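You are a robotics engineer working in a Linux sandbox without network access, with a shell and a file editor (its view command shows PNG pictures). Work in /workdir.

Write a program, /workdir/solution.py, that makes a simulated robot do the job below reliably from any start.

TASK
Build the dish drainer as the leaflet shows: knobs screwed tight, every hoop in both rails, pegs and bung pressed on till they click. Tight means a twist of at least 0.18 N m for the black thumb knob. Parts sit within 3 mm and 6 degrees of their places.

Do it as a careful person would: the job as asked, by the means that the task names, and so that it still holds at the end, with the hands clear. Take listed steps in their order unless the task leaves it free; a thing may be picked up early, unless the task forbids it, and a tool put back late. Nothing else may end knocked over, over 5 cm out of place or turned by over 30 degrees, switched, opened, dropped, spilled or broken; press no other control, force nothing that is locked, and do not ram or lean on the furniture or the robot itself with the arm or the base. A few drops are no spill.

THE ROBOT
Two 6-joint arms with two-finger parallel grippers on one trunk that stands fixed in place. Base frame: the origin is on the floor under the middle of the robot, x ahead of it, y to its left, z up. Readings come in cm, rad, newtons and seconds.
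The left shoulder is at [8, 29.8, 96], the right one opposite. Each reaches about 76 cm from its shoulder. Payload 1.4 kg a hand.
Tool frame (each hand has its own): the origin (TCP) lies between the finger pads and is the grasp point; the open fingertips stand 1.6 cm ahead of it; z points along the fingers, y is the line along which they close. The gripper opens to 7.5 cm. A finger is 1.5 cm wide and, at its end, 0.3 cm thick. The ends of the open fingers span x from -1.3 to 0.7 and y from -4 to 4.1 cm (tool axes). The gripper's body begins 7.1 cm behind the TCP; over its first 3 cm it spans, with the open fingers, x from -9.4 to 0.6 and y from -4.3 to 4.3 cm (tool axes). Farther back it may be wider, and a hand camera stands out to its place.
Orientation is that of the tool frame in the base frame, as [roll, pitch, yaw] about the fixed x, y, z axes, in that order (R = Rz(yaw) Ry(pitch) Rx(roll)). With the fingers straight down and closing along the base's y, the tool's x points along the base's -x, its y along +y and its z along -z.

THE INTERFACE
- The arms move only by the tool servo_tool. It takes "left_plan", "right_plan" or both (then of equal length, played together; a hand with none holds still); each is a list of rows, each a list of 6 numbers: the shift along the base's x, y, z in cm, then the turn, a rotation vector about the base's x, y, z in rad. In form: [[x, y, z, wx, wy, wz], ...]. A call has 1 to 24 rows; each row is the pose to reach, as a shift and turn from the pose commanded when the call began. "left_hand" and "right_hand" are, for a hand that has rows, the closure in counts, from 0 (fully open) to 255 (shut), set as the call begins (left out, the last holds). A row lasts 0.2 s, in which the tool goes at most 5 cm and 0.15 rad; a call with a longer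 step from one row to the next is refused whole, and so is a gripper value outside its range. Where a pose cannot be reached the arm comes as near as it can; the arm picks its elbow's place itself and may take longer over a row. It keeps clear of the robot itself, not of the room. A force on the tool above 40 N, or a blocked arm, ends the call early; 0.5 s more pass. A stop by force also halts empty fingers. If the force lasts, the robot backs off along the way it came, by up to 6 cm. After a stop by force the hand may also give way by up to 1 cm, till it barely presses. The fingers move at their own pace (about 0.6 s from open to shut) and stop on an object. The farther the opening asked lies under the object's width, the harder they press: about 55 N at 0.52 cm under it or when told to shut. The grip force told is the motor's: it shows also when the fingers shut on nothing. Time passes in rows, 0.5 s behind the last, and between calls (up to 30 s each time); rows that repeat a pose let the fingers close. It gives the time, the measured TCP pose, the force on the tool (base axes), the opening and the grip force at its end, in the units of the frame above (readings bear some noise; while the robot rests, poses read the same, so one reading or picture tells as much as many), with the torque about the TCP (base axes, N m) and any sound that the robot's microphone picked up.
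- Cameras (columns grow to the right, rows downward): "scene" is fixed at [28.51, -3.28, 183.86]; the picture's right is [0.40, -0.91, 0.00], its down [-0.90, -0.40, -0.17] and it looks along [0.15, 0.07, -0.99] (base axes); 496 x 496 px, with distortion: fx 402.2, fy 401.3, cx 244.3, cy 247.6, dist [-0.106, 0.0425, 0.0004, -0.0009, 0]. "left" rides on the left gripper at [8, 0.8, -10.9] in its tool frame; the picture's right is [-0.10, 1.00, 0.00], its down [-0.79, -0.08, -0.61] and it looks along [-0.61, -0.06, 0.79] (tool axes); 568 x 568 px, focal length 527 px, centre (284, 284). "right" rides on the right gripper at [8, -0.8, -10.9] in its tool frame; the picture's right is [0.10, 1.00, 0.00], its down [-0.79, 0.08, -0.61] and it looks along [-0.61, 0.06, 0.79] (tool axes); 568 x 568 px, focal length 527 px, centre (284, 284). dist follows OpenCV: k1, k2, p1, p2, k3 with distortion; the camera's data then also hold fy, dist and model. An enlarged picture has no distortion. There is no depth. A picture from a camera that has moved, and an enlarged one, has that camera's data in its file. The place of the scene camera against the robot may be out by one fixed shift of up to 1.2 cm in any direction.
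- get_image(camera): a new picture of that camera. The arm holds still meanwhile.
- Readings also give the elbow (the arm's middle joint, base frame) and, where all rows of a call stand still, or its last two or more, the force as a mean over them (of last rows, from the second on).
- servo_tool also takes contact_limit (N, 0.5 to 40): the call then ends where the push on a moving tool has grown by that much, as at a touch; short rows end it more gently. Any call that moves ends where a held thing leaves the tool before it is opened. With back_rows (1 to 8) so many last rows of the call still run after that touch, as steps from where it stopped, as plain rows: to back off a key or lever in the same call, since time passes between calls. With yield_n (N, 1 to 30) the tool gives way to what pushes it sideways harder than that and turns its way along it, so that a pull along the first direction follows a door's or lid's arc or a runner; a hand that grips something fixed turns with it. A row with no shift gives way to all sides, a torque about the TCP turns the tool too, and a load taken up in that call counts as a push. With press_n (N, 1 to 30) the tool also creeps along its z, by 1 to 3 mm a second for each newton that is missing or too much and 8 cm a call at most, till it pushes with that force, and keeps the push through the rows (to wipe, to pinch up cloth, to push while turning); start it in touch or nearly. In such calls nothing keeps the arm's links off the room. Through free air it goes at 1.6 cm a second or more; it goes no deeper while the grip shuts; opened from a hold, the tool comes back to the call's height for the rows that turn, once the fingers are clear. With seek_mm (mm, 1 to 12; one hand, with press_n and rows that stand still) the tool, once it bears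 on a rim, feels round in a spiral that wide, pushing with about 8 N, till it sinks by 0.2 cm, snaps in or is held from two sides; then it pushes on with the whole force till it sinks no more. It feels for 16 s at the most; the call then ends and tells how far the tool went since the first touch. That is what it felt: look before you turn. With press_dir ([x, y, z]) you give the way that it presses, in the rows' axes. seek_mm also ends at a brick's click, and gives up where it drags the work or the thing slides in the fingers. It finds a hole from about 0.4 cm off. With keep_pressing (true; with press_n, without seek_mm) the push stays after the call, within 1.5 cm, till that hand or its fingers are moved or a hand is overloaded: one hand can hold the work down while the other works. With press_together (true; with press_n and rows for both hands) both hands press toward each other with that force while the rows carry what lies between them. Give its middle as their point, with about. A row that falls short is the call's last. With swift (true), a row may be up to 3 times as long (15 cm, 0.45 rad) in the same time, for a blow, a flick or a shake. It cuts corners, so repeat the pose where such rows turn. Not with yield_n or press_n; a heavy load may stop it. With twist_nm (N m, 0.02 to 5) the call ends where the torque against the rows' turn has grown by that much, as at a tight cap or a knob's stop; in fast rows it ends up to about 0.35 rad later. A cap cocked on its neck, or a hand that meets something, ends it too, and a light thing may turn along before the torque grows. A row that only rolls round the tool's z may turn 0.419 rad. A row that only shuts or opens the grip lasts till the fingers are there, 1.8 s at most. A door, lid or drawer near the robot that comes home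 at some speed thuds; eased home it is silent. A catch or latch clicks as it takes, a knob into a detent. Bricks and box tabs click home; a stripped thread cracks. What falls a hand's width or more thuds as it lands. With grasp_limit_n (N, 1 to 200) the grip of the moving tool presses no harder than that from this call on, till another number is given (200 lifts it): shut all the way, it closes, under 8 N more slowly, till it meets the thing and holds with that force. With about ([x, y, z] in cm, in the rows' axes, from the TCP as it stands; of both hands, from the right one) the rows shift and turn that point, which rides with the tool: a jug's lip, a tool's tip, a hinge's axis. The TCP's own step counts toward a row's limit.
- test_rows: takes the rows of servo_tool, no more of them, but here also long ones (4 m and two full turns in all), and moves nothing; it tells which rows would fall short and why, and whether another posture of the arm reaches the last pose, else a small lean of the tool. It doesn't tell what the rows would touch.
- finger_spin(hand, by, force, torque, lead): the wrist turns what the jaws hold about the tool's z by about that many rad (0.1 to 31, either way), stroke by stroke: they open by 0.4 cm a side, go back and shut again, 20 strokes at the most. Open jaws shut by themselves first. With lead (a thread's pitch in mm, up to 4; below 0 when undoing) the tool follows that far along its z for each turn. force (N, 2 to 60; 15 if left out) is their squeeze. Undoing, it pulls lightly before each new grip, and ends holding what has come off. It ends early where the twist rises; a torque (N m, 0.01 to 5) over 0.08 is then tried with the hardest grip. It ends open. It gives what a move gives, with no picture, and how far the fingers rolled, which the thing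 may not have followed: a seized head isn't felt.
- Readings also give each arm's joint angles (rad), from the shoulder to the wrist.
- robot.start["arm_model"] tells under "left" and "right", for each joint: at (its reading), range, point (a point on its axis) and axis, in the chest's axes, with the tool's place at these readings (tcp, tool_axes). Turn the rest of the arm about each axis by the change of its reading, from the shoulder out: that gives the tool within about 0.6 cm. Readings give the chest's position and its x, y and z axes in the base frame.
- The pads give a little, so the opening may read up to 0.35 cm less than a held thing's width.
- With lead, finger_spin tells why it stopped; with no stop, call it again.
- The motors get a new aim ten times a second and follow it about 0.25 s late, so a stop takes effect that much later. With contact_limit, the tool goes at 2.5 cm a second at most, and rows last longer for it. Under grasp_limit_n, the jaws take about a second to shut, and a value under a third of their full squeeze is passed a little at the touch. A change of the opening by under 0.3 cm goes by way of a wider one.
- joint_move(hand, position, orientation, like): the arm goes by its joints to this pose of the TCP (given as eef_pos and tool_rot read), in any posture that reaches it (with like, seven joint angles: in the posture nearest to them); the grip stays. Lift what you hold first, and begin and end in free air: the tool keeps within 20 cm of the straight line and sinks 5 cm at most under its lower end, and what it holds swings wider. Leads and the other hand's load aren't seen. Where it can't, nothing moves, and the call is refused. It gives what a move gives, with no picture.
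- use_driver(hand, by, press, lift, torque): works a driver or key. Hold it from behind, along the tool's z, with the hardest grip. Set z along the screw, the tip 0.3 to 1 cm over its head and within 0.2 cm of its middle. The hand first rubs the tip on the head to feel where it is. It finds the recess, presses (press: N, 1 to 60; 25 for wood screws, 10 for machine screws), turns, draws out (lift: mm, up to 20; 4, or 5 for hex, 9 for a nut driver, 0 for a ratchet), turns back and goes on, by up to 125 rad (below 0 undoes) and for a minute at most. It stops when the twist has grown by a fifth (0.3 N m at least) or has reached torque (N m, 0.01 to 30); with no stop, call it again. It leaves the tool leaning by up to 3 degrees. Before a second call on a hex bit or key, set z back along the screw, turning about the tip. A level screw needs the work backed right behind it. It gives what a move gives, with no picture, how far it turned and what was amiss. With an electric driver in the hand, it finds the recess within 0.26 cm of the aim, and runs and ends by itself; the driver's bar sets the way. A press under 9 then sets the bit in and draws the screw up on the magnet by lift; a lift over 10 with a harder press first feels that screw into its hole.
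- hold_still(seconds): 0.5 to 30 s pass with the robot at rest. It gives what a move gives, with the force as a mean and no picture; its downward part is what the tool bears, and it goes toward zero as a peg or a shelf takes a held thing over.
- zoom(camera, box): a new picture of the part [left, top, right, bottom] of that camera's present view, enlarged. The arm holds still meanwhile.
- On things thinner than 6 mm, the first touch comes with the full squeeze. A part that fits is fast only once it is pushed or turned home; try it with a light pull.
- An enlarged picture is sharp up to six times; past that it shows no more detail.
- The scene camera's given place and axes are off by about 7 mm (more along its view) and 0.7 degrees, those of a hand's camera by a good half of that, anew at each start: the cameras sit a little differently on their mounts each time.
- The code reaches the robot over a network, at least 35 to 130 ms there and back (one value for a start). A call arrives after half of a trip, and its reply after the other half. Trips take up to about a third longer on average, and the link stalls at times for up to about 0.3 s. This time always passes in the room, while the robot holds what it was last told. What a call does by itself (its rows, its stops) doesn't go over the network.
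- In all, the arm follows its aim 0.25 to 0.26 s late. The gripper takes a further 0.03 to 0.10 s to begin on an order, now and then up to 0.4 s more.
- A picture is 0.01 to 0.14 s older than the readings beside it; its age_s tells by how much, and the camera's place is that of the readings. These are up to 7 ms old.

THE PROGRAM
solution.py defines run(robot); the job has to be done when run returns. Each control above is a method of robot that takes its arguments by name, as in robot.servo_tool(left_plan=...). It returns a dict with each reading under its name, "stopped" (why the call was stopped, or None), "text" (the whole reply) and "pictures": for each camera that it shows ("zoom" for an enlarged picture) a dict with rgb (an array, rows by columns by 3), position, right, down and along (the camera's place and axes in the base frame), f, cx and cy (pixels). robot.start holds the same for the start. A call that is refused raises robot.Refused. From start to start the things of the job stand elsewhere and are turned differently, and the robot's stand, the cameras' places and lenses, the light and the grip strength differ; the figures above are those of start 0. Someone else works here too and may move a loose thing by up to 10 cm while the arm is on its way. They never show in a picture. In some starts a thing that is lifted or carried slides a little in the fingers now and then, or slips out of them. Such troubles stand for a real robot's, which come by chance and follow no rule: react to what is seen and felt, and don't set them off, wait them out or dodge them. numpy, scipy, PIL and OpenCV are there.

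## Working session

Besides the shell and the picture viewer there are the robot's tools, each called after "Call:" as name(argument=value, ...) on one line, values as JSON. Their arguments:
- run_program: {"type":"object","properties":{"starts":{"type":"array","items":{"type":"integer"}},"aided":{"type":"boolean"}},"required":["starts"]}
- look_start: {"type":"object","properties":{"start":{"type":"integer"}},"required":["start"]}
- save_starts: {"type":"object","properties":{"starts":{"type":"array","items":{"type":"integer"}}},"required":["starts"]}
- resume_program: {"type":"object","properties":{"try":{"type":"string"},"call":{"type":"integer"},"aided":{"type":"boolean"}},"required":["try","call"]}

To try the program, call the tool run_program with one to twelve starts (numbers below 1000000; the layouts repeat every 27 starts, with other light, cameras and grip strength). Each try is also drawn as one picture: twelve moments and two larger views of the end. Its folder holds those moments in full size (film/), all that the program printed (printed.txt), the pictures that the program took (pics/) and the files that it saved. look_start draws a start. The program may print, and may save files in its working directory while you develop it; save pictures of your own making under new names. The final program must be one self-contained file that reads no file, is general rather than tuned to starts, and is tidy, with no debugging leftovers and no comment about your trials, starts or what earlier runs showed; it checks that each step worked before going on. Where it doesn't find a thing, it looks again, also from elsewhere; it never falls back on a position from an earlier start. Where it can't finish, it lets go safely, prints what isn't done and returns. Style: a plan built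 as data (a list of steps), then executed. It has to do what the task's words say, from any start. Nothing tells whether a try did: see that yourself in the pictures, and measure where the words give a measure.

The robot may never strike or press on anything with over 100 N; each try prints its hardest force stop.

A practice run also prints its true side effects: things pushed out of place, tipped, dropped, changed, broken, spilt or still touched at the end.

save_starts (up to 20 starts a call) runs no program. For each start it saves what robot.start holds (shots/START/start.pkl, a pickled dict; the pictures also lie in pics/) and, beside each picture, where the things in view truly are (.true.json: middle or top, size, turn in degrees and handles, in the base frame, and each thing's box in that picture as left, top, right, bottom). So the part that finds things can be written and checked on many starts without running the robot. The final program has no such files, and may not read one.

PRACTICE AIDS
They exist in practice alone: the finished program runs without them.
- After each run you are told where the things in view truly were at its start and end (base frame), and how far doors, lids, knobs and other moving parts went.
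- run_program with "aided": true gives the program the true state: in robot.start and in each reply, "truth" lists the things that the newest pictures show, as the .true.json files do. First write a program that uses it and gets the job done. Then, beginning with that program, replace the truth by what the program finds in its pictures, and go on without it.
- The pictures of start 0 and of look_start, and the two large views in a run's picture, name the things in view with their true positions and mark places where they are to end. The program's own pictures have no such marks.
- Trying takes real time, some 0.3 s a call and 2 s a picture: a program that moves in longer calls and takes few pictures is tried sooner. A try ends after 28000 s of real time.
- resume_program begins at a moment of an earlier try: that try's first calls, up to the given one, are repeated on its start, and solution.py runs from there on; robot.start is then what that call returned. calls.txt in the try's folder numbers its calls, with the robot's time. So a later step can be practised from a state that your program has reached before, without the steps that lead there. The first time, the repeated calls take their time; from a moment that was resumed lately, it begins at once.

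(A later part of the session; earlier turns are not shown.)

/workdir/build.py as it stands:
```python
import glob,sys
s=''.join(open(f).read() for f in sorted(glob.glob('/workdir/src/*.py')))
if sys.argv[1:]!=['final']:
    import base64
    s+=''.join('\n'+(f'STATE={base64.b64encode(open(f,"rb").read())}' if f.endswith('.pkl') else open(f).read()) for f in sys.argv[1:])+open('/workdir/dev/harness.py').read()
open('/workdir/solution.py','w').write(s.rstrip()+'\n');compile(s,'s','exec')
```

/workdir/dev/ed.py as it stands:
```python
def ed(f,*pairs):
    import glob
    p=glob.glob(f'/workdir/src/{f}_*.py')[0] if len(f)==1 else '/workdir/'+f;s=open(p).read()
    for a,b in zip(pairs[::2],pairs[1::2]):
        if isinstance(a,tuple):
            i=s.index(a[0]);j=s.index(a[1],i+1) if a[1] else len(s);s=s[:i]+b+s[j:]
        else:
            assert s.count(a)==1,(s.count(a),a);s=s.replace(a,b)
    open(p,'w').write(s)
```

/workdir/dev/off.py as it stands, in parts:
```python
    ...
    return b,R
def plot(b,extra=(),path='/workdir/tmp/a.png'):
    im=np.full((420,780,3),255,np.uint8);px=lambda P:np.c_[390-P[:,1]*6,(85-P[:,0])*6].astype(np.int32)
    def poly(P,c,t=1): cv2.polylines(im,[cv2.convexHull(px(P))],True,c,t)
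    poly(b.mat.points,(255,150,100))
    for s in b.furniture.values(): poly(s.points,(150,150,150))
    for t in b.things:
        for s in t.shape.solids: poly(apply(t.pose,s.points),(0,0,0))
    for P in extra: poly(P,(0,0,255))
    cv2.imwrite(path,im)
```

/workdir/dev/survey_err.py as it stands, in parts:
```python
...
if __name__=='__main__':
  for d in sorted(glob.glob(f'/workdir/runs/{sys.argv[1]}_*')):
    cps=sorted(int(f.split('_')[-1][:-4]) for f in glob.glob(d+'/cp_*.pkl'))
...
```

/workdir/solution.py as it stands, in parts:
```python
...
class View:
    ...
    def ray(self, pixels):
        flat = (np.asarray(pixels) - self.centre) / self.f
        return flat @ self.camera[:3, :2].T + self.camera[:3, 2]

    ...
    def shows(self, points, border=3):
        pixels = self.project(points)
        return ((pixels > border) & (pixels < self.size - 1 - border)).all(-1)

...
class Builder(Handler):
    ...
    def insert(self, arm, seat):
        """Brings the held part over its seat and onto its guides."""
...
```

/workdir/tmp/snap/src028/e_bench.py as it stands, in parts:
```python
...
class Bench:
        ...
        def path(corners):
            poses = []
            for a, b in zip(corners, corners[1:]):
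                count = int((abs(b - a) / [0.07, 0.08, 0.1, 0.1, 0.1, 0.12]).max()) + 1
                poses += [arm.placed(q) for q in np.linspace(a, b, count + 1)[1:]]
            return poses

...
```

```bash
cd /workdir && grep -n "\.ray(\|box_round(" src/*.py; cat > tmp/e.py <<'E'
import sys; sys.path.insert(0,'dev')
from ed import ed
ed('a','least_squares, linear_sum_assignment','least_squares')
ed('b',('    def ray(self, pixels):','    def shows(self'),'',
   'def box_round(self, points, least=0):','def box_round(self, points):',
   '.max(), least, self.size[0] / 6)','.max(), self.size[0] / 6)')
E
python tmp/e.py && python build.py final && grep -n "\.ray(\|at_height" solution.py; python -c "import solution; print(len(solution.PLAN))"; cp -r src tmp/snap/src044; cp solution.py tmp/snap/final044.py
```

```text
src/b_vision.py:43:        ray = self.ray(pixels)
src/b_vision.py:111:    def box_round(self, points, least=0):
src/e_bench.py:169:        box = [0, 0, size, size] if points is None else self.whole_scene.box_round(points)
23
```

Call:
run_program(starts=[1022,1023,1024,1025,1026,1027,1028,1029,1030,1031,1032,1033])

```text
start 1022: the program ran to its end; ended at 2280 s after 1112 calls; force stops 0; side effects: none; picture: runs/044_start1022/film.png
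truly, at the start (base frame, cm): drainer base middle [57.0, 1.0, 76.5], turned -90.0 degrees; beech rail middle [33.4, 13.0, 75.7], turned -89.0 degrees; beech rail middle [41.7, 6.9, 75.7], turned -85.0 degrees; wire hoop middle [39.8, 32.0, 80.2], turned -90.0 degrees; wire hoop middle [44.4, 32.0, 80.2], turned -90.0 degrees; wire hoop middle [49.0, 32.0, 80.2], turned -90.0 degrees; wire hoop middle [53.6, 32.0, 80.2], turned -90.0 degrees; wire hoop middle [58.2, 32.0, 80.2], turned -90.0 degrees; wire hoop middle [62.8, 32.0, 80.2], turned -90.0 degrees; cutlery cup middle [65.8, -29.7, 78.7], turned -100.0 degrees; cutlery divider middle [35.3, -47.2, 78.9], turned 87.0 degrees; black thumb knob middle [43.4, -48.7, 74.9], turned -100.0 degrees; black thumb knob middle [39.4, -33.2, 75.6], turned -14.0 degrees; black thumb knob middle [44.0, -18.6, 75.6], turned -55.0 degrees; black thumb knob middle [37.6, -11.2, 75.6], turned -177.0 degrees; glass peg middle [42.3, -24.3, 79.4], turned -19.0 degrees
truly, at the end (base frame, cm): drainer base middle [39.5, -4.6, 76.5], turned -93.0 degrees; beech rail middle [34.8, 1.2, 76.3], turned -93.0 degrees; beech rail middle [44.8, 0.6, 76.3], turned -93.0 degrees; wire hoop middle [39.4, -6.5, 80.4], turned 177.0 degrees; wire hoop middle [39.6, -3.5, 80.4], turned 177.0 degrees; wire hoop middle [39.8, -0.5, 80.4], turned 177.0 degrees; wire hoop middle [39.9, 2.6, 80.4], turned 177.0 degrees; wire hoop middle [40.1, 5.5, 80.4], turned 177.0 degrees; wire hoop middle [40.3, 8.5, 80.4], turned 177.0 degrees; cutlery cup middle [43.8, -19.5, 79.3], turned -89.0 degrees; cutlery divider middle [43.7, -19.6, 80.6], turned 87.0 degrees; black thumb knob middle [44.1, -10.9, 78.2], turned 21.0 degrees; black thumb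 knob middle [45.5, 12.1, 78.2], turned 53.0 degrees; black thumb knob middle [34.2, -10.3, 78.2], turned 55.0 degrees; black thumb knob middle [35.5, 12.7, 78.2], turned -161.0 degrees; glass peg middle [38.9, -15.4, 80.0], turned -7.0 degrees
mount rail 1: the left arm was stopped: stopped in row 2 (left hand): the held thing left the tool; the commanded pose is now the measured one
The dish drainer is built.

start 1023: the program ran to its end; ended at 2647 s after 1361 calls; force stops 0; side effects: none; picture: runs/044_start1023/film.png
truly, at the start (base frame, cm): drainer base middle [57.0, 11.0, 76.5], turned -90.0 degrees; beech rail middle [36.5, 16.0, 75.7], turned -90.0 degrees; beech rail middle [43.3, 15.2, 75.7], turned 84.0 degrees; wire hoop middle [39.8, 42.0, 80.2], turned -90.0 degrees; wire hoop middle [44.4, 42.0, 80.2], turned -90.0 degrees; wire hoop middle [49.0, 42.0, 80.2], turned -90.0 degrees; wire hoop middle [53.6, 42.0, 80.2], turned -90.0 degrees; wire hoop middle [58.2, 42.0, 80.2], turned -90.0 degrees; wire hoop middle [62.8, 42.0, 80.2], turned -90.0 degrees; cutlery cup middle [54.5, -16.8, 78.7], turned -140.0 degrees; cutlery divider middle [55.1, -35.1, 75.9], turned 14.0 degrees; black thumb knob middle [43.2, -27.2, 75.6], turned -75.0 degrees; black thumb knob middle [39.8, -2.2, 75.6], turned 124.0 degrees; black thumb knob middle [31.2, -6.9, 74.9], turned 174.0 degrees; black thumb knob middle [33.2, -30.7, 75.0], turned -139.0 degrees; glass peg middle [44.9, -19.0, 79.4], turned -120.0 degrees
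truly, at the end (base frame, cm): drainer base middle [39.7, 11.7, 76.5], turned -92.0 degrees; beech rail middle [34.9, 17.3, 76.3], turned -92.0 degrees; beech rail middle [44.9, 17.1, 76.3], turned 88.0 degrees; wire hoop middle [39.7, 9.8, 80.4], turned 178.0 degrees; wire hoop middle [39.7, 12.8, 80.4], turned 179.0 degrees; wire hoop middle [39.8, 15.8, 80.4], turned 179.0 degrees; wire hoop middle [40.0, 18.9, 80.4], turned 178.0 degrees; wire hoop middle [40.0, 21.8, 80.4], turned 178.0 degrees; wire hoop middle [40.1, 24.5, 80.4], turned 178.0 degrees; cutlery cup middle [44.5, -3.1, 79.3], turned -121.0 degrees; cutlery divider middle [44.4, -3.2, 80.6], turned 88.0 degrees; black thumb knob middle [44.5, 5.5, 78.2], turned -155.0 degrees; black thumb knob middle [45.2, 28.5, 78.2], turned 126.0 degrees; black thumb knob middle [34.5, 5.8, 78.2], turned 119.0 degrees; black thumb knob middle [35.2, 28.8, 78.2], turned 129.0 degrees; glass peg middle [39.4, 0.9, 80.0], turned -91.0 degrees
bring the base within reach: the rail has moved
mount rail 1: the rail has slipped out
mount cup 1: the right arm was stopped: stopped in row 6 (right hand): the held thing left the tool; the commanded pose is now the measured one
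The dish drainer is built.

start 1024: the program ran to its end; ended at 2095 s after 1076 calls; force stops 0; side effects: none; picture: runs/044_start1024/film.png
truly, at the start (base frame, cm): drainer base middle [46.5, -7.9, 76.5], turned -89.0 degrees; beech rail middle [22.3, -21.5, 75.6], turned 84.0 degrees; beech rail middle [31.9, -3.1, 75.7], turned -89.0 degrees; wire hoop middle [28.9, 22.9, 80.2], turned -89.0 degrees; wire hoop middle [33.5, 22.9, 80.2], turned -89.0 degrees; wire hoop middle [38.1, 23.0, 80.2], turned -89.0 degrees; wire hoop middle [42.7, 23.1, 80.2], turned -89.0 degrees; wire hoop middle [47.3, 23.1, 80.2], turned -89.0 degrees; wire hoop middle [51.9, 23.2, 80.2], turned -89.0 degrees; cutlery cup middle [49.7, -33.1, 78.7], turned 179.0 degrees; cutlery divider middle [57.2, -43.3, 79.6], turned 111.0 degrees; black thumb knob middle [48.9, -45.5, 75.6], turned 24.0 degrees; black thumb knob middle [25.9, -48.2, 75.6], turned 13.0 degrees; black thumb knob middle [36.2, -34.1, 75.6], turned -26.0 degrees; black thumb knob middle [43.7, -58.6, 74.9], turned 69.0 degrees; glass peg middle [64.2, -36.9, 78.7], turned 157.0 degrees
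truly, at the end (base frame, cm): drainer base middle [40.1, -7.5, 76.5], turned -85.0 degrees; beech rail middle [34.7, -2.4, 76.3], turned 95.0 degrees; beech rail middle [44.6, -1.6, 76.3], turned -85.0 degrees; wire hoop middle [40.3, -9.6, 80.4], turned -175.0 degrees; wire hoop middle [40.0, -6.4, 80.4], turned -175.0 degrees; wire hoop middle [39.8, -3.6, 80.4], turned -176.0 degrees; wire hoop middle [39.6, -0.6, 80.4], turned -175.0 degrees; wire hoop middle [39.3, 2.5, 80.4], turned -175.0 degrees; wire hoop middle [39.1, 5.5, 80.4], turned -175.0 degrees; cutlery cup middle [46.5, -21.6, 79.3], turned -160.0 degrees; cutlery divider middle [46.4, -21.6, 80.6], turned 95.0 degrees; black thumb knob middle [45.6, -13.0, 78.2], turned -117.0 degrees; black thumb knob middle [33.7, 9.1, 78.2], turned 101.0 degrees; black thumb knob middle [43.7, 9.9, 78.2], turned -40.0 degrees; black thumb knob middle [35.7, -13.9, 78.2], turned 168.0 degrees; glass peg middle [35.7, -24.4, 80.0], turned 177.0 degrees
The dish drainer is built.

start 1025: the program ran to its end; ended at 2140 s after 1068 calls; force stops 0; side effects: none; picture: runs/044_start1025/film.png
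truly, at the start (base frame, cm): drainer base middle [57.0, -9.0, 76.5], turned -90.0 degrees; beech rail middle [36.5, -4.0, 75.7], turned -90.0 degrees; beech rail middle [31.0, -17.1, 75.0], turned 92.0 degrees; wire hoop middle [39.8, 22.0, 80.2], turned -90.0 degrees; wire hoop middle [44.4, 22.0, 80.2], turned -90.0 degrees; wire hoop middle [49.0, 22.0, 80.2], turned -90.0 degrees; wire hoop middle [53.6, 22.0, 80.2], turned -90.0 degrees; wire hoop middle [58.2, 22.0, 80.2], turned -90.0 degrees; wire hoop middle [62.8, 22.0, 80.2], turned -90.0 degrees; cutlery cup middle [64.0, -39.8, 78.7], turned 166.0 degrees; cutlery divider middle [54.0, -49.5, 79.6], turned -152.0 degrees; black thumb knob middle [42.7, -24.3, 75.6], turned -108.0 degrees; black thumb knob middle [40.4, -44.8, 75.6], turned 9.0 degrees; black thumb knob middle [71.1, -35.1, 74.9], turned 93.0 degrees; black thumb knob middle [31.8, -35.7, 75.0], turned 177.0 degrees; glass peg middle [63.4, -48.6, 79.4], turned 84.0 degrees
truly, at the end (base frame, cm): drainer base middle [40.8, -7.9, 76.5], turned -86.0 degrees; beech rail middle [35.4, -2.8, 76.3], turned -86.0 degrees; beech rail middle [45.3, -2.1, 76.3], turned 94.0 degrees; wire hoop middle [40.8, -9.9, 80.4], turned -176.0 degrees; wire hoop middle [40.7, -7.0, 80.4], turned -176.0 degrees; wire hoop middle [40.5, -3.9, 80.4], turned -176.0 degrees; wire hoop middle [40.3, -0.8, 80.4], turned -176.0 degrees; wire hoop middle [40.0, 2.1, 80.4], turned -176.0 degrees; wire hoop middle [39.8, 5.1, 80.4], turned -176.0 degrees; cutlery cup middle [46.9, -22.2, 79.3], turned -115.0 degrees; cutlery divider middle [46.8, -22.2, 80.6], turned -87.0 degrees; black thumb knob middle [34.6, 8.7, 78.2], turned 159.0 degrees; black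 thumb knob middle [46.1, -13.6, 78.2], turned 156.0 degrees; black thumb knob middle [36.2, -14.3, 78.2], turned 40.0 degrees; black thumb knob middle [44.6, 9.4, 78.2], turned -150.0 degrees; glass peg middle [36.1, -24.8, 80.0], turned 148.0 degrees
mount knob 2: the knob has moved
The dish drainer is built.

start 1026: the program ran to its end; ended at 2172 s after 1103 calls; force stops 0; side effects: none; picture: runs/044_start1026/film.png
truly, at the start (base frame, cm): drainer base middle [57.0, 11.0, 76.5], turned -90.0 degrees; beech rail middle [31.1, 25.7, 75.0], turned 91.0 degrees; beech rail middle [41.0, 13.6, 75.7], turned 106.0 degrees; wire hoop middle [39.8, 42.0, 80.2], turned -90.0 degrees; wire hoop middle [44.4, 42.0, 80.2], turned -90.0 degrees; wire hoop middle [49.0, 42.0, 80.2], turned -90.0 degrees; wire hoop middle [53.6, 42.0, 80.2], turned -90.0 degrees; wire hoop middle [58.2, 42.0, 80.2], turned -90.0 degrees; wire hoop middle [62.8, 42.0, 80.2], turned -90.0 degrees; cutlery cup middle [60.5, -24.4, 78.7], turned -116.0 degrees; cutlery divider middle [48.7, -37.4, 78.9], turned 144.0 degrees; black thumb knob middle [44.8, -13.2, 75.6], turned -120.0 degrees; black thumb knob middle [34.0, -15.4, 75.6], turned 89.0 degrees; black thumb knob middle [56.9, -31.3, 75.0], turned -179.0 degrees; black thumb knob middle [38.8, -19.2, 75.6], turned 41.0 degrees; glass peg middle [33.9, -24.7, 79.4], turned 9.0 degrees
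truly, at the end (base frame, cm): drainer base middle [40.1, 11.5, 76.5], turned -91.0 degrees; beech rail middle [35.2, 17.1, 76.3], turned 88.0 degrees; beech rail middle [45.2, 16.8, 76.3], turned 89.0 degrees; wire hoop middle [40.0, 9.4, 80.4], turned 179.0 degrees; wire hoop middle [40.1, 12.4, 80.4], turned 179.0 degrees; wire hoop middle [40.2, 15.6, 80.4], turned 179.0 degrees; wire hoop middle [40.2, 18.6, 80.4], turned 179.0 degrees; wire hoop middle [40.3, 21.7, 80.4], turned 179.0 degrees; wire hoop middle [40.4, 24.5, 80.4], turned 179.0 degrees; cutlery cup middle [44.9, -3.3, 79.3], turned -102.0 degrees; cutlery divider middle [44.9, -3.4, 80.6], turned 179.0 degrees; black thumb knob middle [35.5, 28.6, 78.2], turned -139.0 degrees; black thumb knob middle [45.5, 28.3, 78.2], turned 45.0 degrees; black thumb knob middle [34.9, 5.6, 78.2], turned -180.0 degrees; black thumb knob middle [44.9, 5.3, 78.2], turned 175.0 degrees; glass peg middle [39.8, 0.7, 80.0], turned 37.0 degrees
bring the base within reach: the left arm was stopped: stopped in row 1 (left hand): the held thing left the tool; the commanded pose is now the measured one
The dish drainer is built.

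start 1027: the program ran to its end; ended at 2246 s after 1153 calls; force stops 0; side effects: none; picture: runs/044_start1027/film.png
truly, at the start (base frame, cm): drainer base middle [57.0, 11.0, 76.5], turned -90.0 degrees; beech rail middle [36.5, 16.0, 75.7], turned -90.0 degrees; beech rail middle [42.5, 16.0, 75.7], turned -90.0 degrees; wire hoop middle [39.8, 42.0, 80.2], turned -90.0 degrees; wire hoop middle [44.4, 42.0, 80.2], turned -90.0 degrees; wire hoop middle [49.0, 42.0, 80.2], turned -90.0 degrees; wire hoop middle [53.6, 42.0, 80.2], turned -90.0 degrees; wire hoop middle [58.2, 42.0, 80.2], turned -90.0 degrees; wire hoop middle [62.8, 42.0, 80.2], turned -90.0 degrees; cutlery cup middle [50.2, -28.5, 78.7], turned 69.0 degrees; cutlery divider middle [40.1, -17.3, 79.6], turned -80.0 degrees; black thumb knob middle [44.0, 0.1, 75.6], turned 155.0 degrees; black thumb knob middle [43.2, -26.5, 75.6], turned -113.0 degrees; black thumb knob middle [40.8, -32.4, 74.9], turned -110.0 degrees; black thumb knob middle [39.2, -8.9, 75.6], turned 57.0 degrees; glass peg middle [33.5, -24.4, 79.4], turned -169.0 degrees
truly, at the end (base frame, cm): drainer base middle [40.0, 12.6, 76.5], turned -90.0 degrees; beech rail middle [45.0, 18.1, 76.3], turned -90.0 degrees; beech rail middle [35.0, 18.1, 76.3], turned -90.0 degrees; wire hoop middle [40.0, 10.6, 80.4], turned -180.0 degrees; wire hoop middle [39.9, 13.7, 80.4], turned 180.0 degrees; wire hoop middle [39.9, 16.7, 80.4], turned -180.0 degrees; wire hoop middle [40.0, 19.8, 80.4], turned 180.0 degrees; wire hoop middle [40.0, 22.7, 80.4], turned -180.0 degrees; wire hoop middle [40.1, 25.7, 80.4], turned 180.0 degrees; cutlery cup middle [45.1, -2.1, 79.3], turned 100.0 degrees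; cutlery divider middle [45.0, -2.1, 80.6], turned -91.0 degrees; black thumb knob middle [35.1, 29.6, 78.2], turned -162.0 degrees; black thumb knob middle [45.1, 29.6, 78.2], turned -85.0 degrees; black thumb knob middle [44.9, 6.6, 78.2], turned 162.0 degrees; black thumb knob middle [34.9, 6.6, 78.2], turned 21.0 degrees; glass peg middle [34.1, 1.9, 80.0], turned -94.0 degrees
mount rail 1: the fingers met something on their way to the rail
The dish drainer is built.

start 1028: the program ran to its end; ended at 2546 s after 1350 calls; force stops 0; side effects: none; picture: runs/044_start1028/film.png
truly, at the start (base frame, cm): drainer base middle [60.9, 3.4, 76.5], turned -90.0 degrees; beech rail middle [37.4, 12.8, 75.7], turned -96.0 degrees; beech rail middle [46.4, 8.4, 75.7], turned -90.0 degrees; wire hoop middle [43.7, 34.4, 80.2], turned -90.0 degrees; wire hoop middle [48.3, 34.4, 80.2], turned -90.0 degrees; wire hoop middle [52.9, 34.4, 80.2], turned -90.0 degrees; wire hoop middle [57.5, 34.4, 80.2], turned -90.0 degrees; wire hoop middle [62.1, 34.4, 80.2], turned -90.0 degrees; wire hoop middle [66.7, 34.4, 80.2], turned -90.0 degrees; cutlery cup middle [74.4, -25.9, 78.5], turned -151.0 degrees; cutlery divider middle [61.3, -28.5, 79.6], turned 41.0 degrees; black thumb knob middle [43.2, -18.2, 75.6], turned 16.0 degrees; black thumb knob middle [54.9, -19.8, 75.6], turned -169.0 degrees; glass peg middle [38.5, -31.6, 79.4], turned -58.0 degrees; glass peg middle [57.1, -44.6, 75.1], turned 26.0 degrees; glass peg middle [50.9, -31.8, 79.4], turned -150.0 degrees
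truly, at the end (base frame, cm): drainer base middle [45.1, -5.9, 76.5], turned -97.0 degrees; beech rail middle [40.8, 0.2, 76.3], turned -97.0 degrees; beech rail middle [50.7, -1.0, 76.3], turned -97.0 degrees; wire hoop middle [44.9, -7.8, 80.4], turned 174.0 degrees; wire hoop middle [45.2, -5.0, 80.4], turned 173.0 degrees; wire hoop middle [45.5, -2.1, 80.4], turned 173.0 degrees; wire hoop middle [45.9, 1.1, 80.4], turned 174.0 degrees; wire hoop middle [46.3, 4.1, 80.4], turned 174.0 degrees; wire hoop middle [46.6, 7.1, 80.4], turned 174.0 degrees; cutlery cup middle [48.5, -21.0, 79.3], turned -114.0 degrees; cutlery divider middle [48.4, -21.1, 80.6], turned -6.0 degrees; black thumb knob middle [39.4, -11.3, 78.2], turned -159.0 degrees; black thumb knob middle [52.1, 10.4, 78.2], turned 147.0 degrees; black thumb knob middle [49.4, -12.5, 78.2], turned 160.0 degrees; black thumb knob middle [42.2, 11.6, 78.2], turned -110.0 degrees; glass peg middle [43.8, -16.6, 80.0], turned -20.0 degrees
The dish drainer is built.

start 1029: the program ran to its end; ended at 2417 s after 1203 calls; force stops 0; side effects: none; picture: runs/044_start1029/film.png
truly, at the start (base frame, cm): drainer base middle [57.0, 11.0, 76.5], turned -90.0 degrees; beech rail middle [31.0, 17.0, 75.0], turned -91.0 degrees; beech rail middle [42.5, 16.0, 75.7], turned -90.0 degrees; wire hoop middle [39.8, 42.0, 80.2], turned -90.0 degrees; wire hoop middle [44.4, 42.0, 80.2], turned -90.0 degrees; wire hoop middle [49.0, 42.0, 80.2], turned -90.0 degrees; wire hoop middle [53.6, 42.0, 80.2], turned -90.0 degrees; wire hoop middle [58.2, 42.0, 80.2], turned -90.0 degrees; wire hoop middle [62.8, 42.0, 80.2], turned -90.0 degrees; cutlery cup middle [42.1, -2.9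, 78.7], turned -2.0 degrees; cutlery divider middle [38.4, -15.3, 79.6], turned 20.0 degrees; black thumb knob middle [60.4, -27.0, 75.6], turned -96.0 degrees; black thumb knob middle [38.7, -36.4, 74.9], turned -125.0 degrees; black thumb knob middle [70.0, -16.8, 75.2], turned 129.0 degrees; black thumb knob middle [30.9, -8.4, 75.3], turned -89.0 degrees; glass peg middle [46.5, -36.4, 75.1], turned 0.0 degrees
truly, at the end (base frame, cm): drainer base middle [39.3, 11.9, 76.5], turned -91.0 degrees; beech rail middle [34.4, 17.5, 76.3], turned -91.0 degrees; beech rail middle [44.4, 17.3, 76.3], turned -91.0 degrees; wire hoop middle [39.3, 10.0, 80.4], turned 180.0 degrees; wire hoop middle [39.4, 12.9, 80.4], turned 180.0 degrees; wire hoop middle [39.3, 16.0, 80.4], turned 179.0 degrees; wire hoop middle [39.4, 19.0, 80.4], turned 179.0 degrees; wire hoop middle [39.5, 22.0, 80.4], turned 180.0 degrees; wire hoop middle [39.5, 24.9, 80.4], turned 179.0 degrees; cutlery cup middle [44.3, -2.8, 79.3], turned 24.0 degrees; cutlery divider middle [44.2, -2.9, 80.6], turned 0.0 degrees; black thumb knob middle [44.2, 5.8, 78.2], turned 74.0 degrees; black thumb knob middle [34.6, 29.0, 78.2], turned -117.0 degrees; black thumb knob middle [34.2, 6.0, 78.2], turned -66.0 degrees; black thumb knob middle [44.6, 28.8, 78.2], turned -13.0 degrees; glass peg middle [33.3, -4.5, 80.0], turned 76.0 degrees
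The dish drainer is built.

start 1030: the program ran to its end; ended at 2197 s after 1082 calls; force stops 0; side effects: none; picture: runs/044_start1030/film.png
truly, at the start (base frame, cm): drainer base middle [52.2, 6.1, 76.5], turned -90.0 degrees; beech rail middle [28.9, 15.3, 75.7], turned -79.0 degrees; beech rail middle [37.7, 11.2, 75.7], turned -90.0 degrees; wire hoop middle [35.2, 37.2, 80.2], turned -90.0 degrees; wire hoop middle [39.8, 37.2, 80.2], turned -90.0 degrees; wire hoop middle [44.4, 37.2, 80.2], turned -90.0 degrees; wire hoop middle [49.0, 37.2, 80.2], turned -90.0 degrees; wire hoop middle [53.6, 37.1, 80.2], turned -90.0 degrees; wire hoop middle [58.2, 37.1, 80.2], turned -90.0 degrees; cutlery cup middle [63.9, -21.9, 78.7], turned -98.0 degrees; cutlery divider middle [53.8, -19.1, 79.6], turned 138.0 degrees; black thumb knob middle [34.6, -8.1, 75.6], turned -124.0 degrees; black thumb knob middle [25.6, -21.6, 75.3], turned 84.0 degrees; black thumb knob middle [28.8, -26.9, 75.6], turned -152.0 degrees; glass peg middle [47.5, -44.0, 78.7], turned 148.0 degrees; glass peg middle [41.3, -38.1, 78.7], turned 13.0 degrees
truly, at the end (base frame, cm): drainer base middle [35.3, 4.8, 76.5], turned -94.0 degrees; beech rail middle [40.6, 9.9, 76.3], turned -94.0 degrees; beech rail middle [30.6, 10.6, 76.3], turned -94.0 degrees; wire hoop middle [35.1, 2.8, 80.4], turned 177.0 degrees; wire hoop middle [35.3, 5.8, 80.4], turned 177.0 degrees; wire hoop middle [35.5, 8.8, 80.4], turned 176.0 degrees; wire hoop middle [35.7, 11.6, 80.4], turned 176.0 degrees; wire hoop middle [35.9, 14.9, 80.4], turned 176.0 degrees; wire hoop middle [36.1, 17.6, 80.4], turned 176.0 degrees; cutlery cup middle [39.4, -10.2, 79.3],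 turned -61.0 degrees; cutlery divider middle [39.3, -10.3, 80.6], turned 176.0 degrees; black thumb knob middle [29.8, -0.9, 78.2], turned -17.0 degrees; black thumb knob middle [39.8, -1.6, 78.2], turned 24.0 degrees; black thumb knob middle [41.4, 21.4, 78.2], turned -20.0 degrees; black thumb knob middle [31.5, 22.1, 78.2], turned -176.0 degrees; glass peg middle [28.3, -11.3, 80.0], turned -140.0 degrees
mount rail 2: the left arm was stopped: stopped in row 8 (left hand): the held thing left the tool; the commanded pose is now the measured one
The dish drainer is built.

start 1031: the program ran to its end; ended at 2090 s after 1058 calls; force stops 0; side effects: none; picture: runs/044_start1031/film.png
truly, at the start (base frame, cm): drainer base middle [52.0, 1.0, 76.5], turned -90.0 degrees; beech rail middle [31.1, 10.8, 75.7], turned 95.0 degrees; beech rail middle [37.5, 6.0, 75.7], turned -90.0 degrees; wire hoop middle [34.8, 32.0, 80.2], turned -90.0 degrees; wire hoop middle [39.4, 32.0, 80.2], turned -90.0 degrees; wire hoop middle [44.0, 32.0, 80.2], turned -90.0 degrees; wire hoop middle [48.6, 32.0, 80.2], turned -90.0 degrees; wire hoop middle [53.2, 32.0, 80.2], turned -90.0 degrees; wire hoop middle [57.8, 32.0, 80.2], turned -90.0 degrees; cutlery cup middle [58.8, -24.3, 78.7], turned 151.0 degrees; cutlery divider middle [56.7, -38.6, 79.6], turned -3.0 degrees; black thumb knob middle [33.8, -10.4, 75.6], turned -73.0 degrees; black thumb knob middle [54.6, -32.5, 75.6], turned -16.0 degrees; black thumb knob middle [72.3, -26.8, 74.9], turned 46.0 degrees; black thumb knob middle [25.9, -31.1, 74.9], turned 100.0 degrees; glass peg middle [29.4, -20.3, 79.4], turned 140.0 degrees
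truly, at the end (base frame, cm): drainer base middle [44.5, -6.8, 76.5], turned -92.0 degrees; beech rail middle [39.7, -1.1, 76.3], turned 88.0 degrees; beech rail middle [49.7, -1.5, 76.3], turned -92.0 degrees; wire hoop middle [44.4, -9.0, 80.4], turned 178.0 degrees; wire hoop middle [44.5, -5.7, 80.4], turned 178.0 degrees; wire hoop middle [44.6, -2.7, 80.4], turned 178.0 degrees; wire hoop middle [44.8, 0.3, 80.4], turned 178.0 degrees; wire hoop middle [44.9, 3.2, 80.4], turned 178.0 degrees; wire hoop middle [45.0, 6.1, 80.4], turned 178.0 degrees; cutlery cup middle [49.1, -21.7, 79.3], turned 150.0 degrees; cutlery divider middle [49.1, -21.7, 80.6], turned -2.0 degrees; black thumb knob middle [40.2, 10.3, 78.2], turned -77.0 degrees; black thumb knob middle [49.3, -13.0, 78.2], turned 15.0 degrees; black thumb knob middle [39.3, -12.7, 78.2], turned 7.0 degrees; black thumb knob middle [50.2, 10.0, 78.2], turned 91.0 degrees; glass peg middle [44.1, -17.6, 80.0], turned 153.0 degrees
The dish drainer is built.

start 1032: the program ran to its end; ended at 2128 s after 1063 calls; force stops 0; side effects: none; picture: runs/044_start1032/film.png
truly, at the start (base frame, cm): drainer base middle [52.0, -4.0, 76.5], turned -90.0 degrees; beech rail middle [27.3, 7.8, 75.6], turned 85.0 degrees; beech rail middle [37.5, 1.0, 75.7], turned -90.0 degrees; wire hoop middle [34.8, 27.0, 80.2], turned -90.0 degrees; wire hoop middle [39.4, 27.0, 80.2], turned -90.0 degrees; wire hoop middle [44.0, 27.0, 80.2], turned -90.0 degrees; wire hoop middle [48.6, 27.0, 80.2], turned -90.0 degrees; wire hoop middle [53.2, 27.0, 80.2], turned -90.0 degrees; wire hoop middle [57.8, 27.0, 80.2], turned -90.0 degrees; cutlery cup middle [55.4, -53.1, 78.0],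 turned 51.0 degrees; cutlery divider middle [29.9, -13.8, 79.6], turned -60.0 degrees; black thumb knob middle [39.4, -40.1, 75.6], turned -90.0 degrees; black thumb knob middle [61.0, -38.4, 75.6], turned -158.0 degrees; black thumb knob middle [33.9, -36.4, 75.6], turned -44.0 degrees; black thumb knob middle [25.9, -22.5, 74.9], turned 33.0 degrees; glass peg middle [55.6, -38.9, 79.4], turned -8.0 degrees
truly, at the end (base frame, cm): drainer base middle [42.5, -4.5, 76.5], turned -87.0 degrees; beech rail middle [37.2, 0.7, 76.3], turned 93.0 degrees; beech rail middle [47.2, 1.2, 76.3], turned -87.0 degrees; wire hoop middle [42.5, -6.5, 80.4], turned -177.0 degrees; wire hoop middle [42.4, -3.4, 80.4], turned -177.0 degrees; wire hoop middle [42.3, -0.6, 80.4], turned -177.0 degrees; wire hoop middle [42.1, 2.6, 80.4], turned -177.0 degrees; wire hoop middle [42.0, 5.6, 80.4], turned -177.0 degrees; wire hoop middle [41.8, 8.6, 80.4], turned -177.0 degrees; cutlery cup middle [48.3, -18.9, 79.3], turned 85.0 degrees; cutlery divider middle [48.2, -19.0, 80.6], turned -86.0 degrees; black thumb knob middle [47.7, -10.3, 78.2], turned 46.0 degrees; black thumb knob middle [37.8, -10.7, 78.2], turned 49.0 degrees; black thumb knob middle [36.7, 12.2, 78.2], turned 36.0 degrees; black thumb knob middle [46.7, 12.7, 78.2], turned -27.0 degrees; glass peg middle [37.2, -15.6, 80.0], turned 25.0 degrees
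The dish drainer is built.

start 1033: the program ran to its end; ended at 2029 s after 1045 calls; force stops 0; side effects: none; picture: runs/044_start1033/film.png
truly, at the start (base frame, cm): drainer base middle [54.4, 5.0, 76.5], turned -89.0 degrees; beech rail middle [31.5, 11.0, 75.7], turned -90.0 degrees; beech rail middle [37.5, 11.0, 75.7], turned -90.0 degrees; wire hoop middle [34.8, 37.0, 80.2], turned -90.0 degrees; wire hoop middle [39.4, 37.0, 80.2], turned -90.0 degrees; wire hoop middle [44.0, 37.0, 80.2], turned -90.0 degrees; wire hoop middle [48.6, 37.0, 80.2], turned -90.0 degrees; wire hoop middle [53.2, 37.0, 80.2], turned -90.0 degrees; wire hoop middle [57.8, 37.0, 80.2], turned -90.0 degrees; cutlery cup middle [65.4, -28.3, 78.5], turned -180.0 degrees; cutlery divider middle [44.4, -32.5, 79.6], turned 126.0 degrees; black thumb knob middle [26.5, 10.9, 74.9], turned -53.0 degrees; black thumb knob middle [31.0, -39.8, 74.9], turned -158.0 degrees; black thumb knob middle [39.0, -21.5, 75.6], turned -16.0 degrees; black thumb knob middle [26.0, -22.8, 74.9], turned -48.0 degrees; glass peg middle [37.3, -40.2, 78.7], turned -64.0 degrees
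truly, at the end (base frame, cm): drainer base middle [42.2, -3.3, 76.5], turned -91.0 degrees; beech rail middle [47.4, 2.1, 76.3], turned -91.0 degrees; beech rail middle [37.4, 2.3, 76.3], turned -91.0 degrees; wire hoop middle [42.2, -5.2, 80.4], turned 179.0 degrees; wire hoop middle [42.3, -2.2, 80.4], turned 179.0 degrees; wire hoop middle [42.3, 0.8, 80.4], turned 179.0 degrees; wire hoop middle [42.4, 3.8, 80.4], turned 179.0 degrees; wire hoop middle [42.5, 6.6, 80.4], turned 179.0 degrees; wire hoop middle [42.6, 9.6, 80.4], turned 179.0 degrees; cutlery cup middle [47.0, -18.0, 79.3], turned -134.0 degrees; cutlery divider middle [46.9, -18.1, 80.6], turned 89.0 degrees; black thumb knob middle [47.7, 13.5, 78.2], turned 109.0 degrees; black thumb knob middle [47.1, -9.5, 78.2], turned 89.0 degrees; black thumb knob middle [37.1, -9.2, 78.2], turned -163.0 degrees; black thumb knob middle [37.7, 13.8, 78.2], turned -77.0 degrees; glass peg middle [41.9, -14.1, 80.0], turned -5.0 degrees
mount knob 4: something near the knob has been moved
The dish drainer is built.
```

```bash
cd /workdir; ls runs/044_start1027 runs/044_start1027/film; head -5 runs/044_start1027/calls.txt; python - <<'E'
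from PIL import Image
im=Image.open('/workdir/runs/044_start1027/film.png');print(im.size)
E
for f in $(grep -l "left the tool\|slipped out" runs/*/log.txt); do awk -v f=$f '/GRASP/{g=$5} /REPLY.*left the tool|TROUBLE.*slipped out/{sub(/@.*/,"",g); print g}' $f; done | sort | uniq -c
```

```text
runs/044_start1027:
calls.txt
film
film.png
pics
printed.txt
solution.py

runs/044_start1027/film:
00_0s.png
01_56s.png
02_115s.png
03_192s.png
04_314s.png
05_492s.png
06_800s.png
07_984s.png
08_1214s.png
09_1503s.png
10_1852s.png
11_2246s.png
1 0.8 s joint_move
2 3.8 s servo_tool
3 4.9 s joint_move
4 8.1 s servo_tool
5 8.2 s zoom
(1280, 1000)
      1 cup
      4 knob
     15 rail
```

View /workdir/runs/044_start1027/film.png

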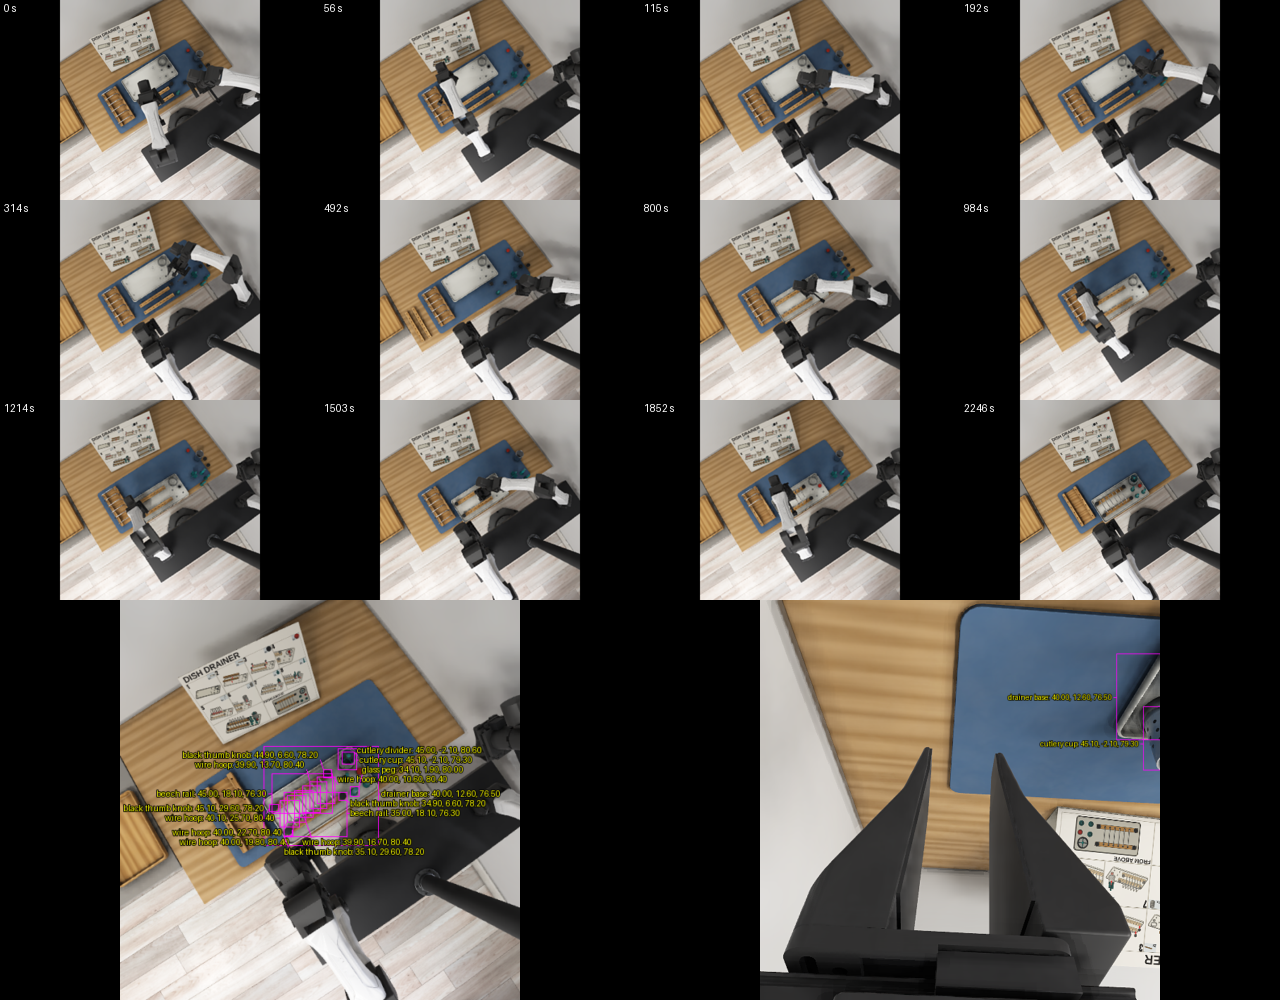

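```bash
cd /workdir && ls runs/044_start1027/pics | tail -4; cat > dev/ends.py <<'E'
import sys,glob,cv2,numpy as np
ims=[]
for d in sorted(glob.glob(f'runs/{sys.argv[1]}_*')):
    im=cv2.imread(sorted(glob.glob(d+'/film/*.png'))[-1])
    b,g,r=cv2.split(np.log(im.astype(float)+12))
    m=(g-r>0.35)&(b-g<0.14)
    v,u=[int(np.median(a)) for a in np.nonzero(m)] if m.any() else (200,200)
    h=im.shape[0]//4
    p=cv2.copyMakeBorder(im,h,h,h,h,cv2.BORDER_CONSTANT)[v:v+2*h,u:u+2*h]
    p=cv2.resize(p,(450,450),interpolation=cv2.INTER_CUBIC);cv2.putText(p,d.split('start')[1],(5,20),0,.6,(0,255,255),2);ims.append(p)
while len(ims)%4: ims.append(ims[0]*0)
cv2.imwrite('tmp/a.png',np.vstack([np.hstack(ims[k:k+4]) for k in range(0,len(ims),4)]));print(im.shape)
E
python dev/ends.py 044
```

```text
991_left.json
991_left.png
997_left.json
997_left.png
(400, 640, 3)
```

View /workdir/tmp/a.png

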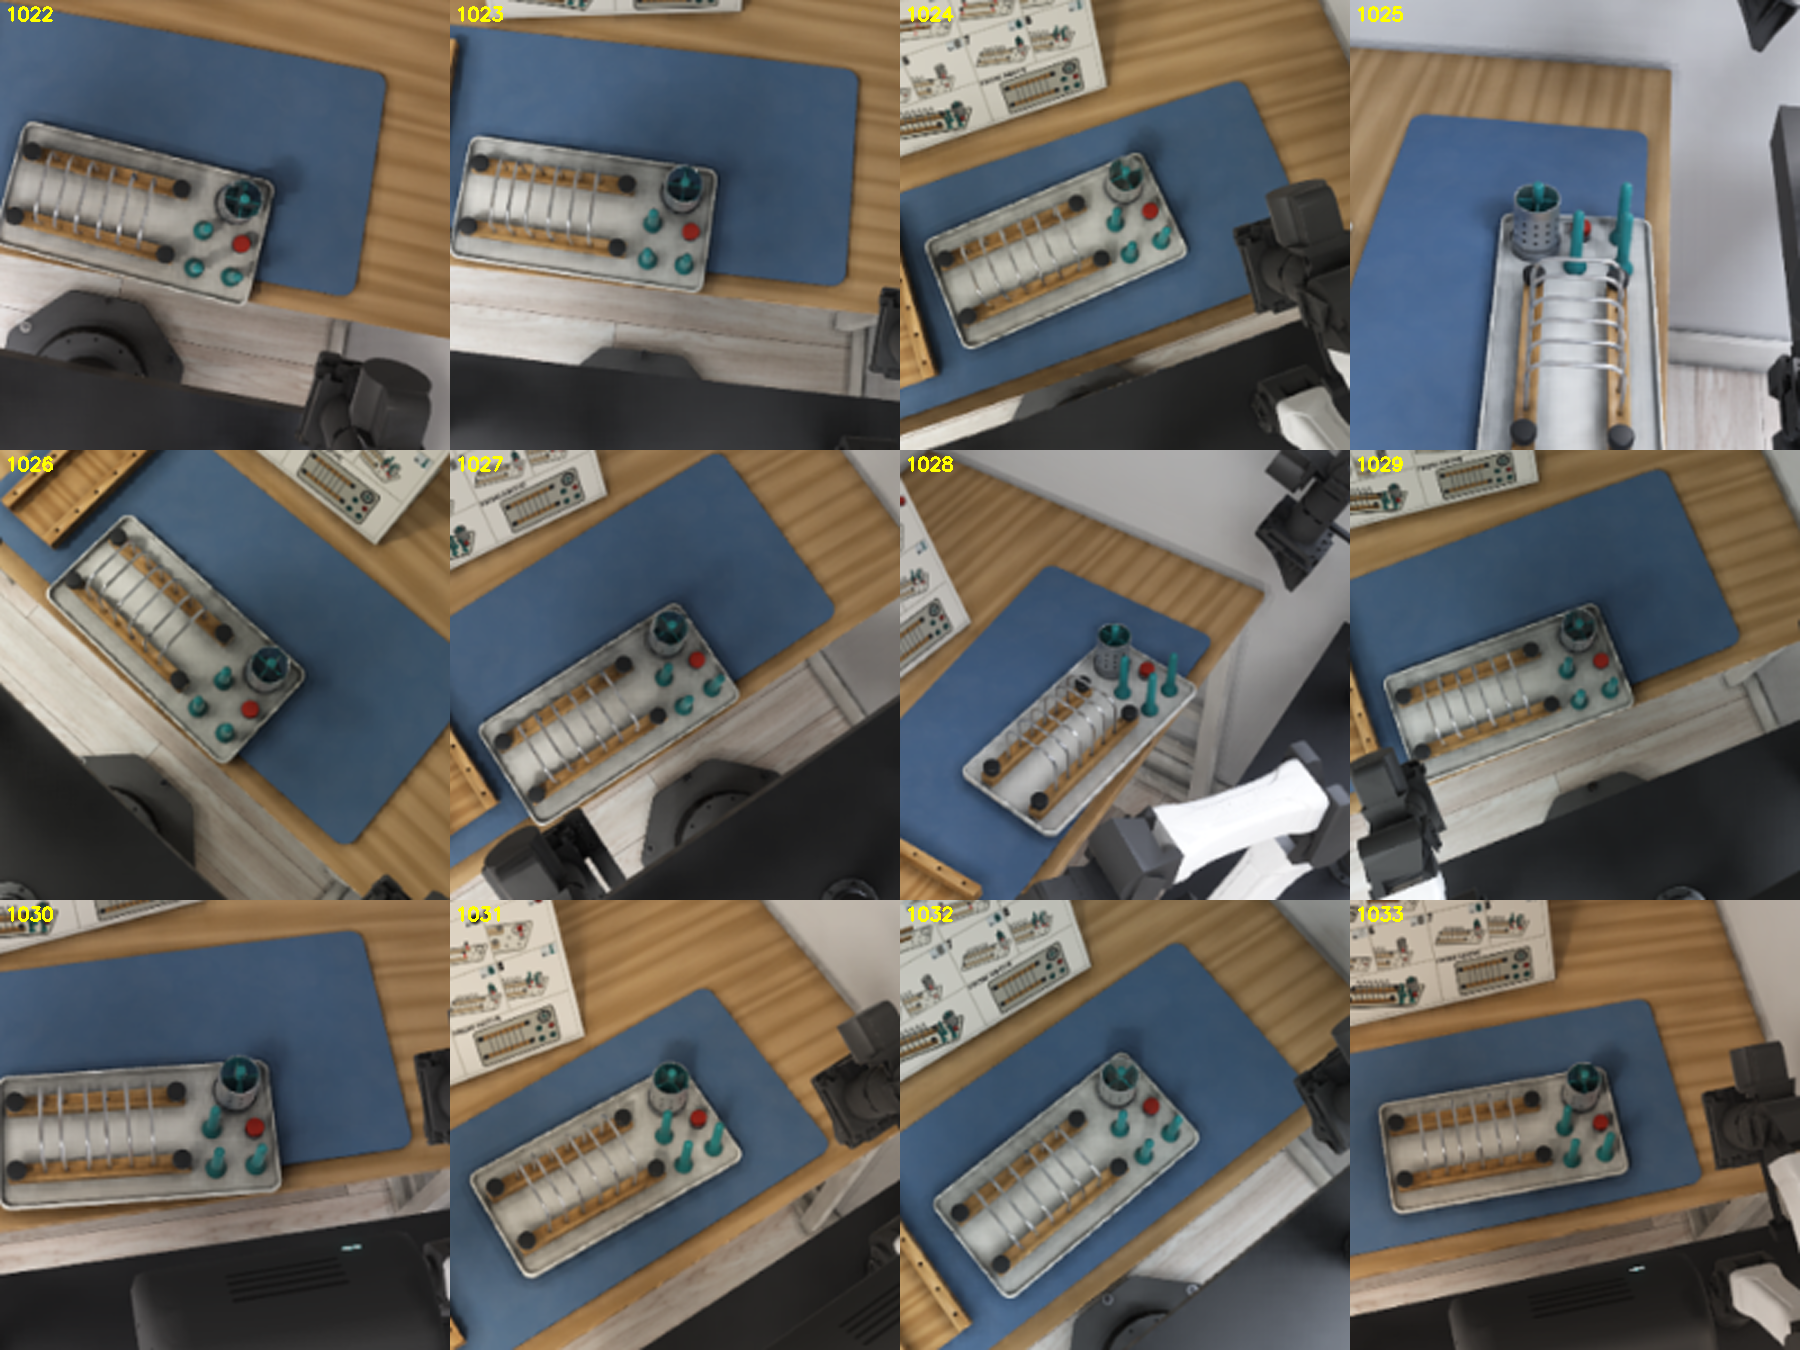

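```bash
cd /workdir && for f in $(grep -l "left the tool\|slipped out" runs/*/log.txt); do awk -v f=$f '/GRASP/{g=$5; c=$1} /REPLY.*left the tool|TROUBLE.*slipped out/{sub(/@.*/,"",g); print f,g,c,$1,$4,$5,$6,$7,$8,$9,$10}' $f; done | cut -c1-120; awk '$2>780 && $2<900' runs/044_start1027/calls.txt | awk '{printf "%s:%s:%s ",$1,$2,substr($4,1,1)}'
```

```text
runs/023_start9/log.txt knob [641 [671 REPLY servo_tool True ['stopped in row 3
runs/024_start4/log.txt rail [125 [134 REPLY servo_tool True ['stopped in row 13
runs/028_start30/log.txt rail [139 [148 REPLY servo_tool True ['stopped in row 1
runs/028_start33/log.txt rail [237 [247 REPLY servo_tool True ['stopped in row 2
runs/029_start55/log.txt rail [553 [563 REPLY servo_tool True ['heard: thud', 'stopped in
runs/029_start56/log.txt rail [277 [289 REPLY servo_tool True ['stopped in row 8
runs/029_start56/log.txt rail [305 [314 REPLY servo_tool True ['stopped in row 1
runs/029_start59/log.txt rail [265 [277 REPLY servo_tool True ['stopped in row 9
runs/029_start61/log.txt rail [154 [163 REPLY servo_tool True ['stopped in row 1
runs/029_start64/log.txt rail [196 [206 REPLY servo_tool True ['stopped in row 1
runs/033_start108/log.txt rail [157 [166 REPLY servo_tool True ['stopped in row 1
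runs/033_start108/log.txt rail [245 [254 REPLY servo_tool True ['stopped in row 3
runs/035_start136/log.txt knob [770 [783 REPLY servo_tool True ['stopped in row 1
runs/035_start144/log.txt rail [150 [159 REPLY servo_tool True ['stopped in row 7
runs/037_start175/log.txt knob [646 [661 REPLY servo_tool True ['stopped in row 4
runs/037_start175/log.txt knob [646 [699 REPLY servo_tool True ['stopped in row 3
runs/037_start79/log.txt rail [200 [209 REPLY servo_tool True ['stopped in row 9
runs/042_start300/log.txt cup [1021 [1030 REPLY servo_tool True ['stopped in row 9
runs/043_start316/log.txt rail [285 [294 REPLY servo_tool True ['stopped in row 1
runs/043_start316/log.txt rail [323 [333 REPLY servo_tool True ['stopped in row 3
344:782.6:s 345:787.5:s 346:787.5:g 347:791.0:s 348:791.1:g 349:792.4:s 350:793.5:s 351:795.4:s 352:799.8:s 353:799.9:g 354:802.6:s 355:804.2:s 356:806.8:s 357:811.6:s 358:813.0:s 359:813.9:j 360:817.9:s 361:818.0:g 362:819.9:s 363:823.1:s 364:823.2:g 365:826.6:s 366:826.7:g 367:827.9:s 368:829.1:s 369:830.9:s 370:834.5:s 371:834.6:g 372:837.1:s 373:837.2:g 374:838.9:s 375:840.5:s 376:842.1:s 377:846.0:s 378:847.2:s 379:850.0:s 380:850.1:g 381:851.7:s 382:853.9:s 383:855.1:s 384:857.8:s 385:857.9:g 386:859.3:s 387:861.3:s 388:862.6:s 389:865.2:s 390:865.3:g 391:866.8:s 392:868.8:s 393:870.0:s 394:872.6:s 395:872.7:g 396:874.0:s 397:876.0:s 398:877.3:s 399:879.9:s 400:880.0:g 401:881.2:s 402:883.2:s 403:884.5:s 404:887.1:s 405:887.2:g 406:888.5:s 407:889.7:s 408:891.7:s 409:893.0:s 410:895.6:s 411:895.7:g 412:897.0:s 413:898.2:s 
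```

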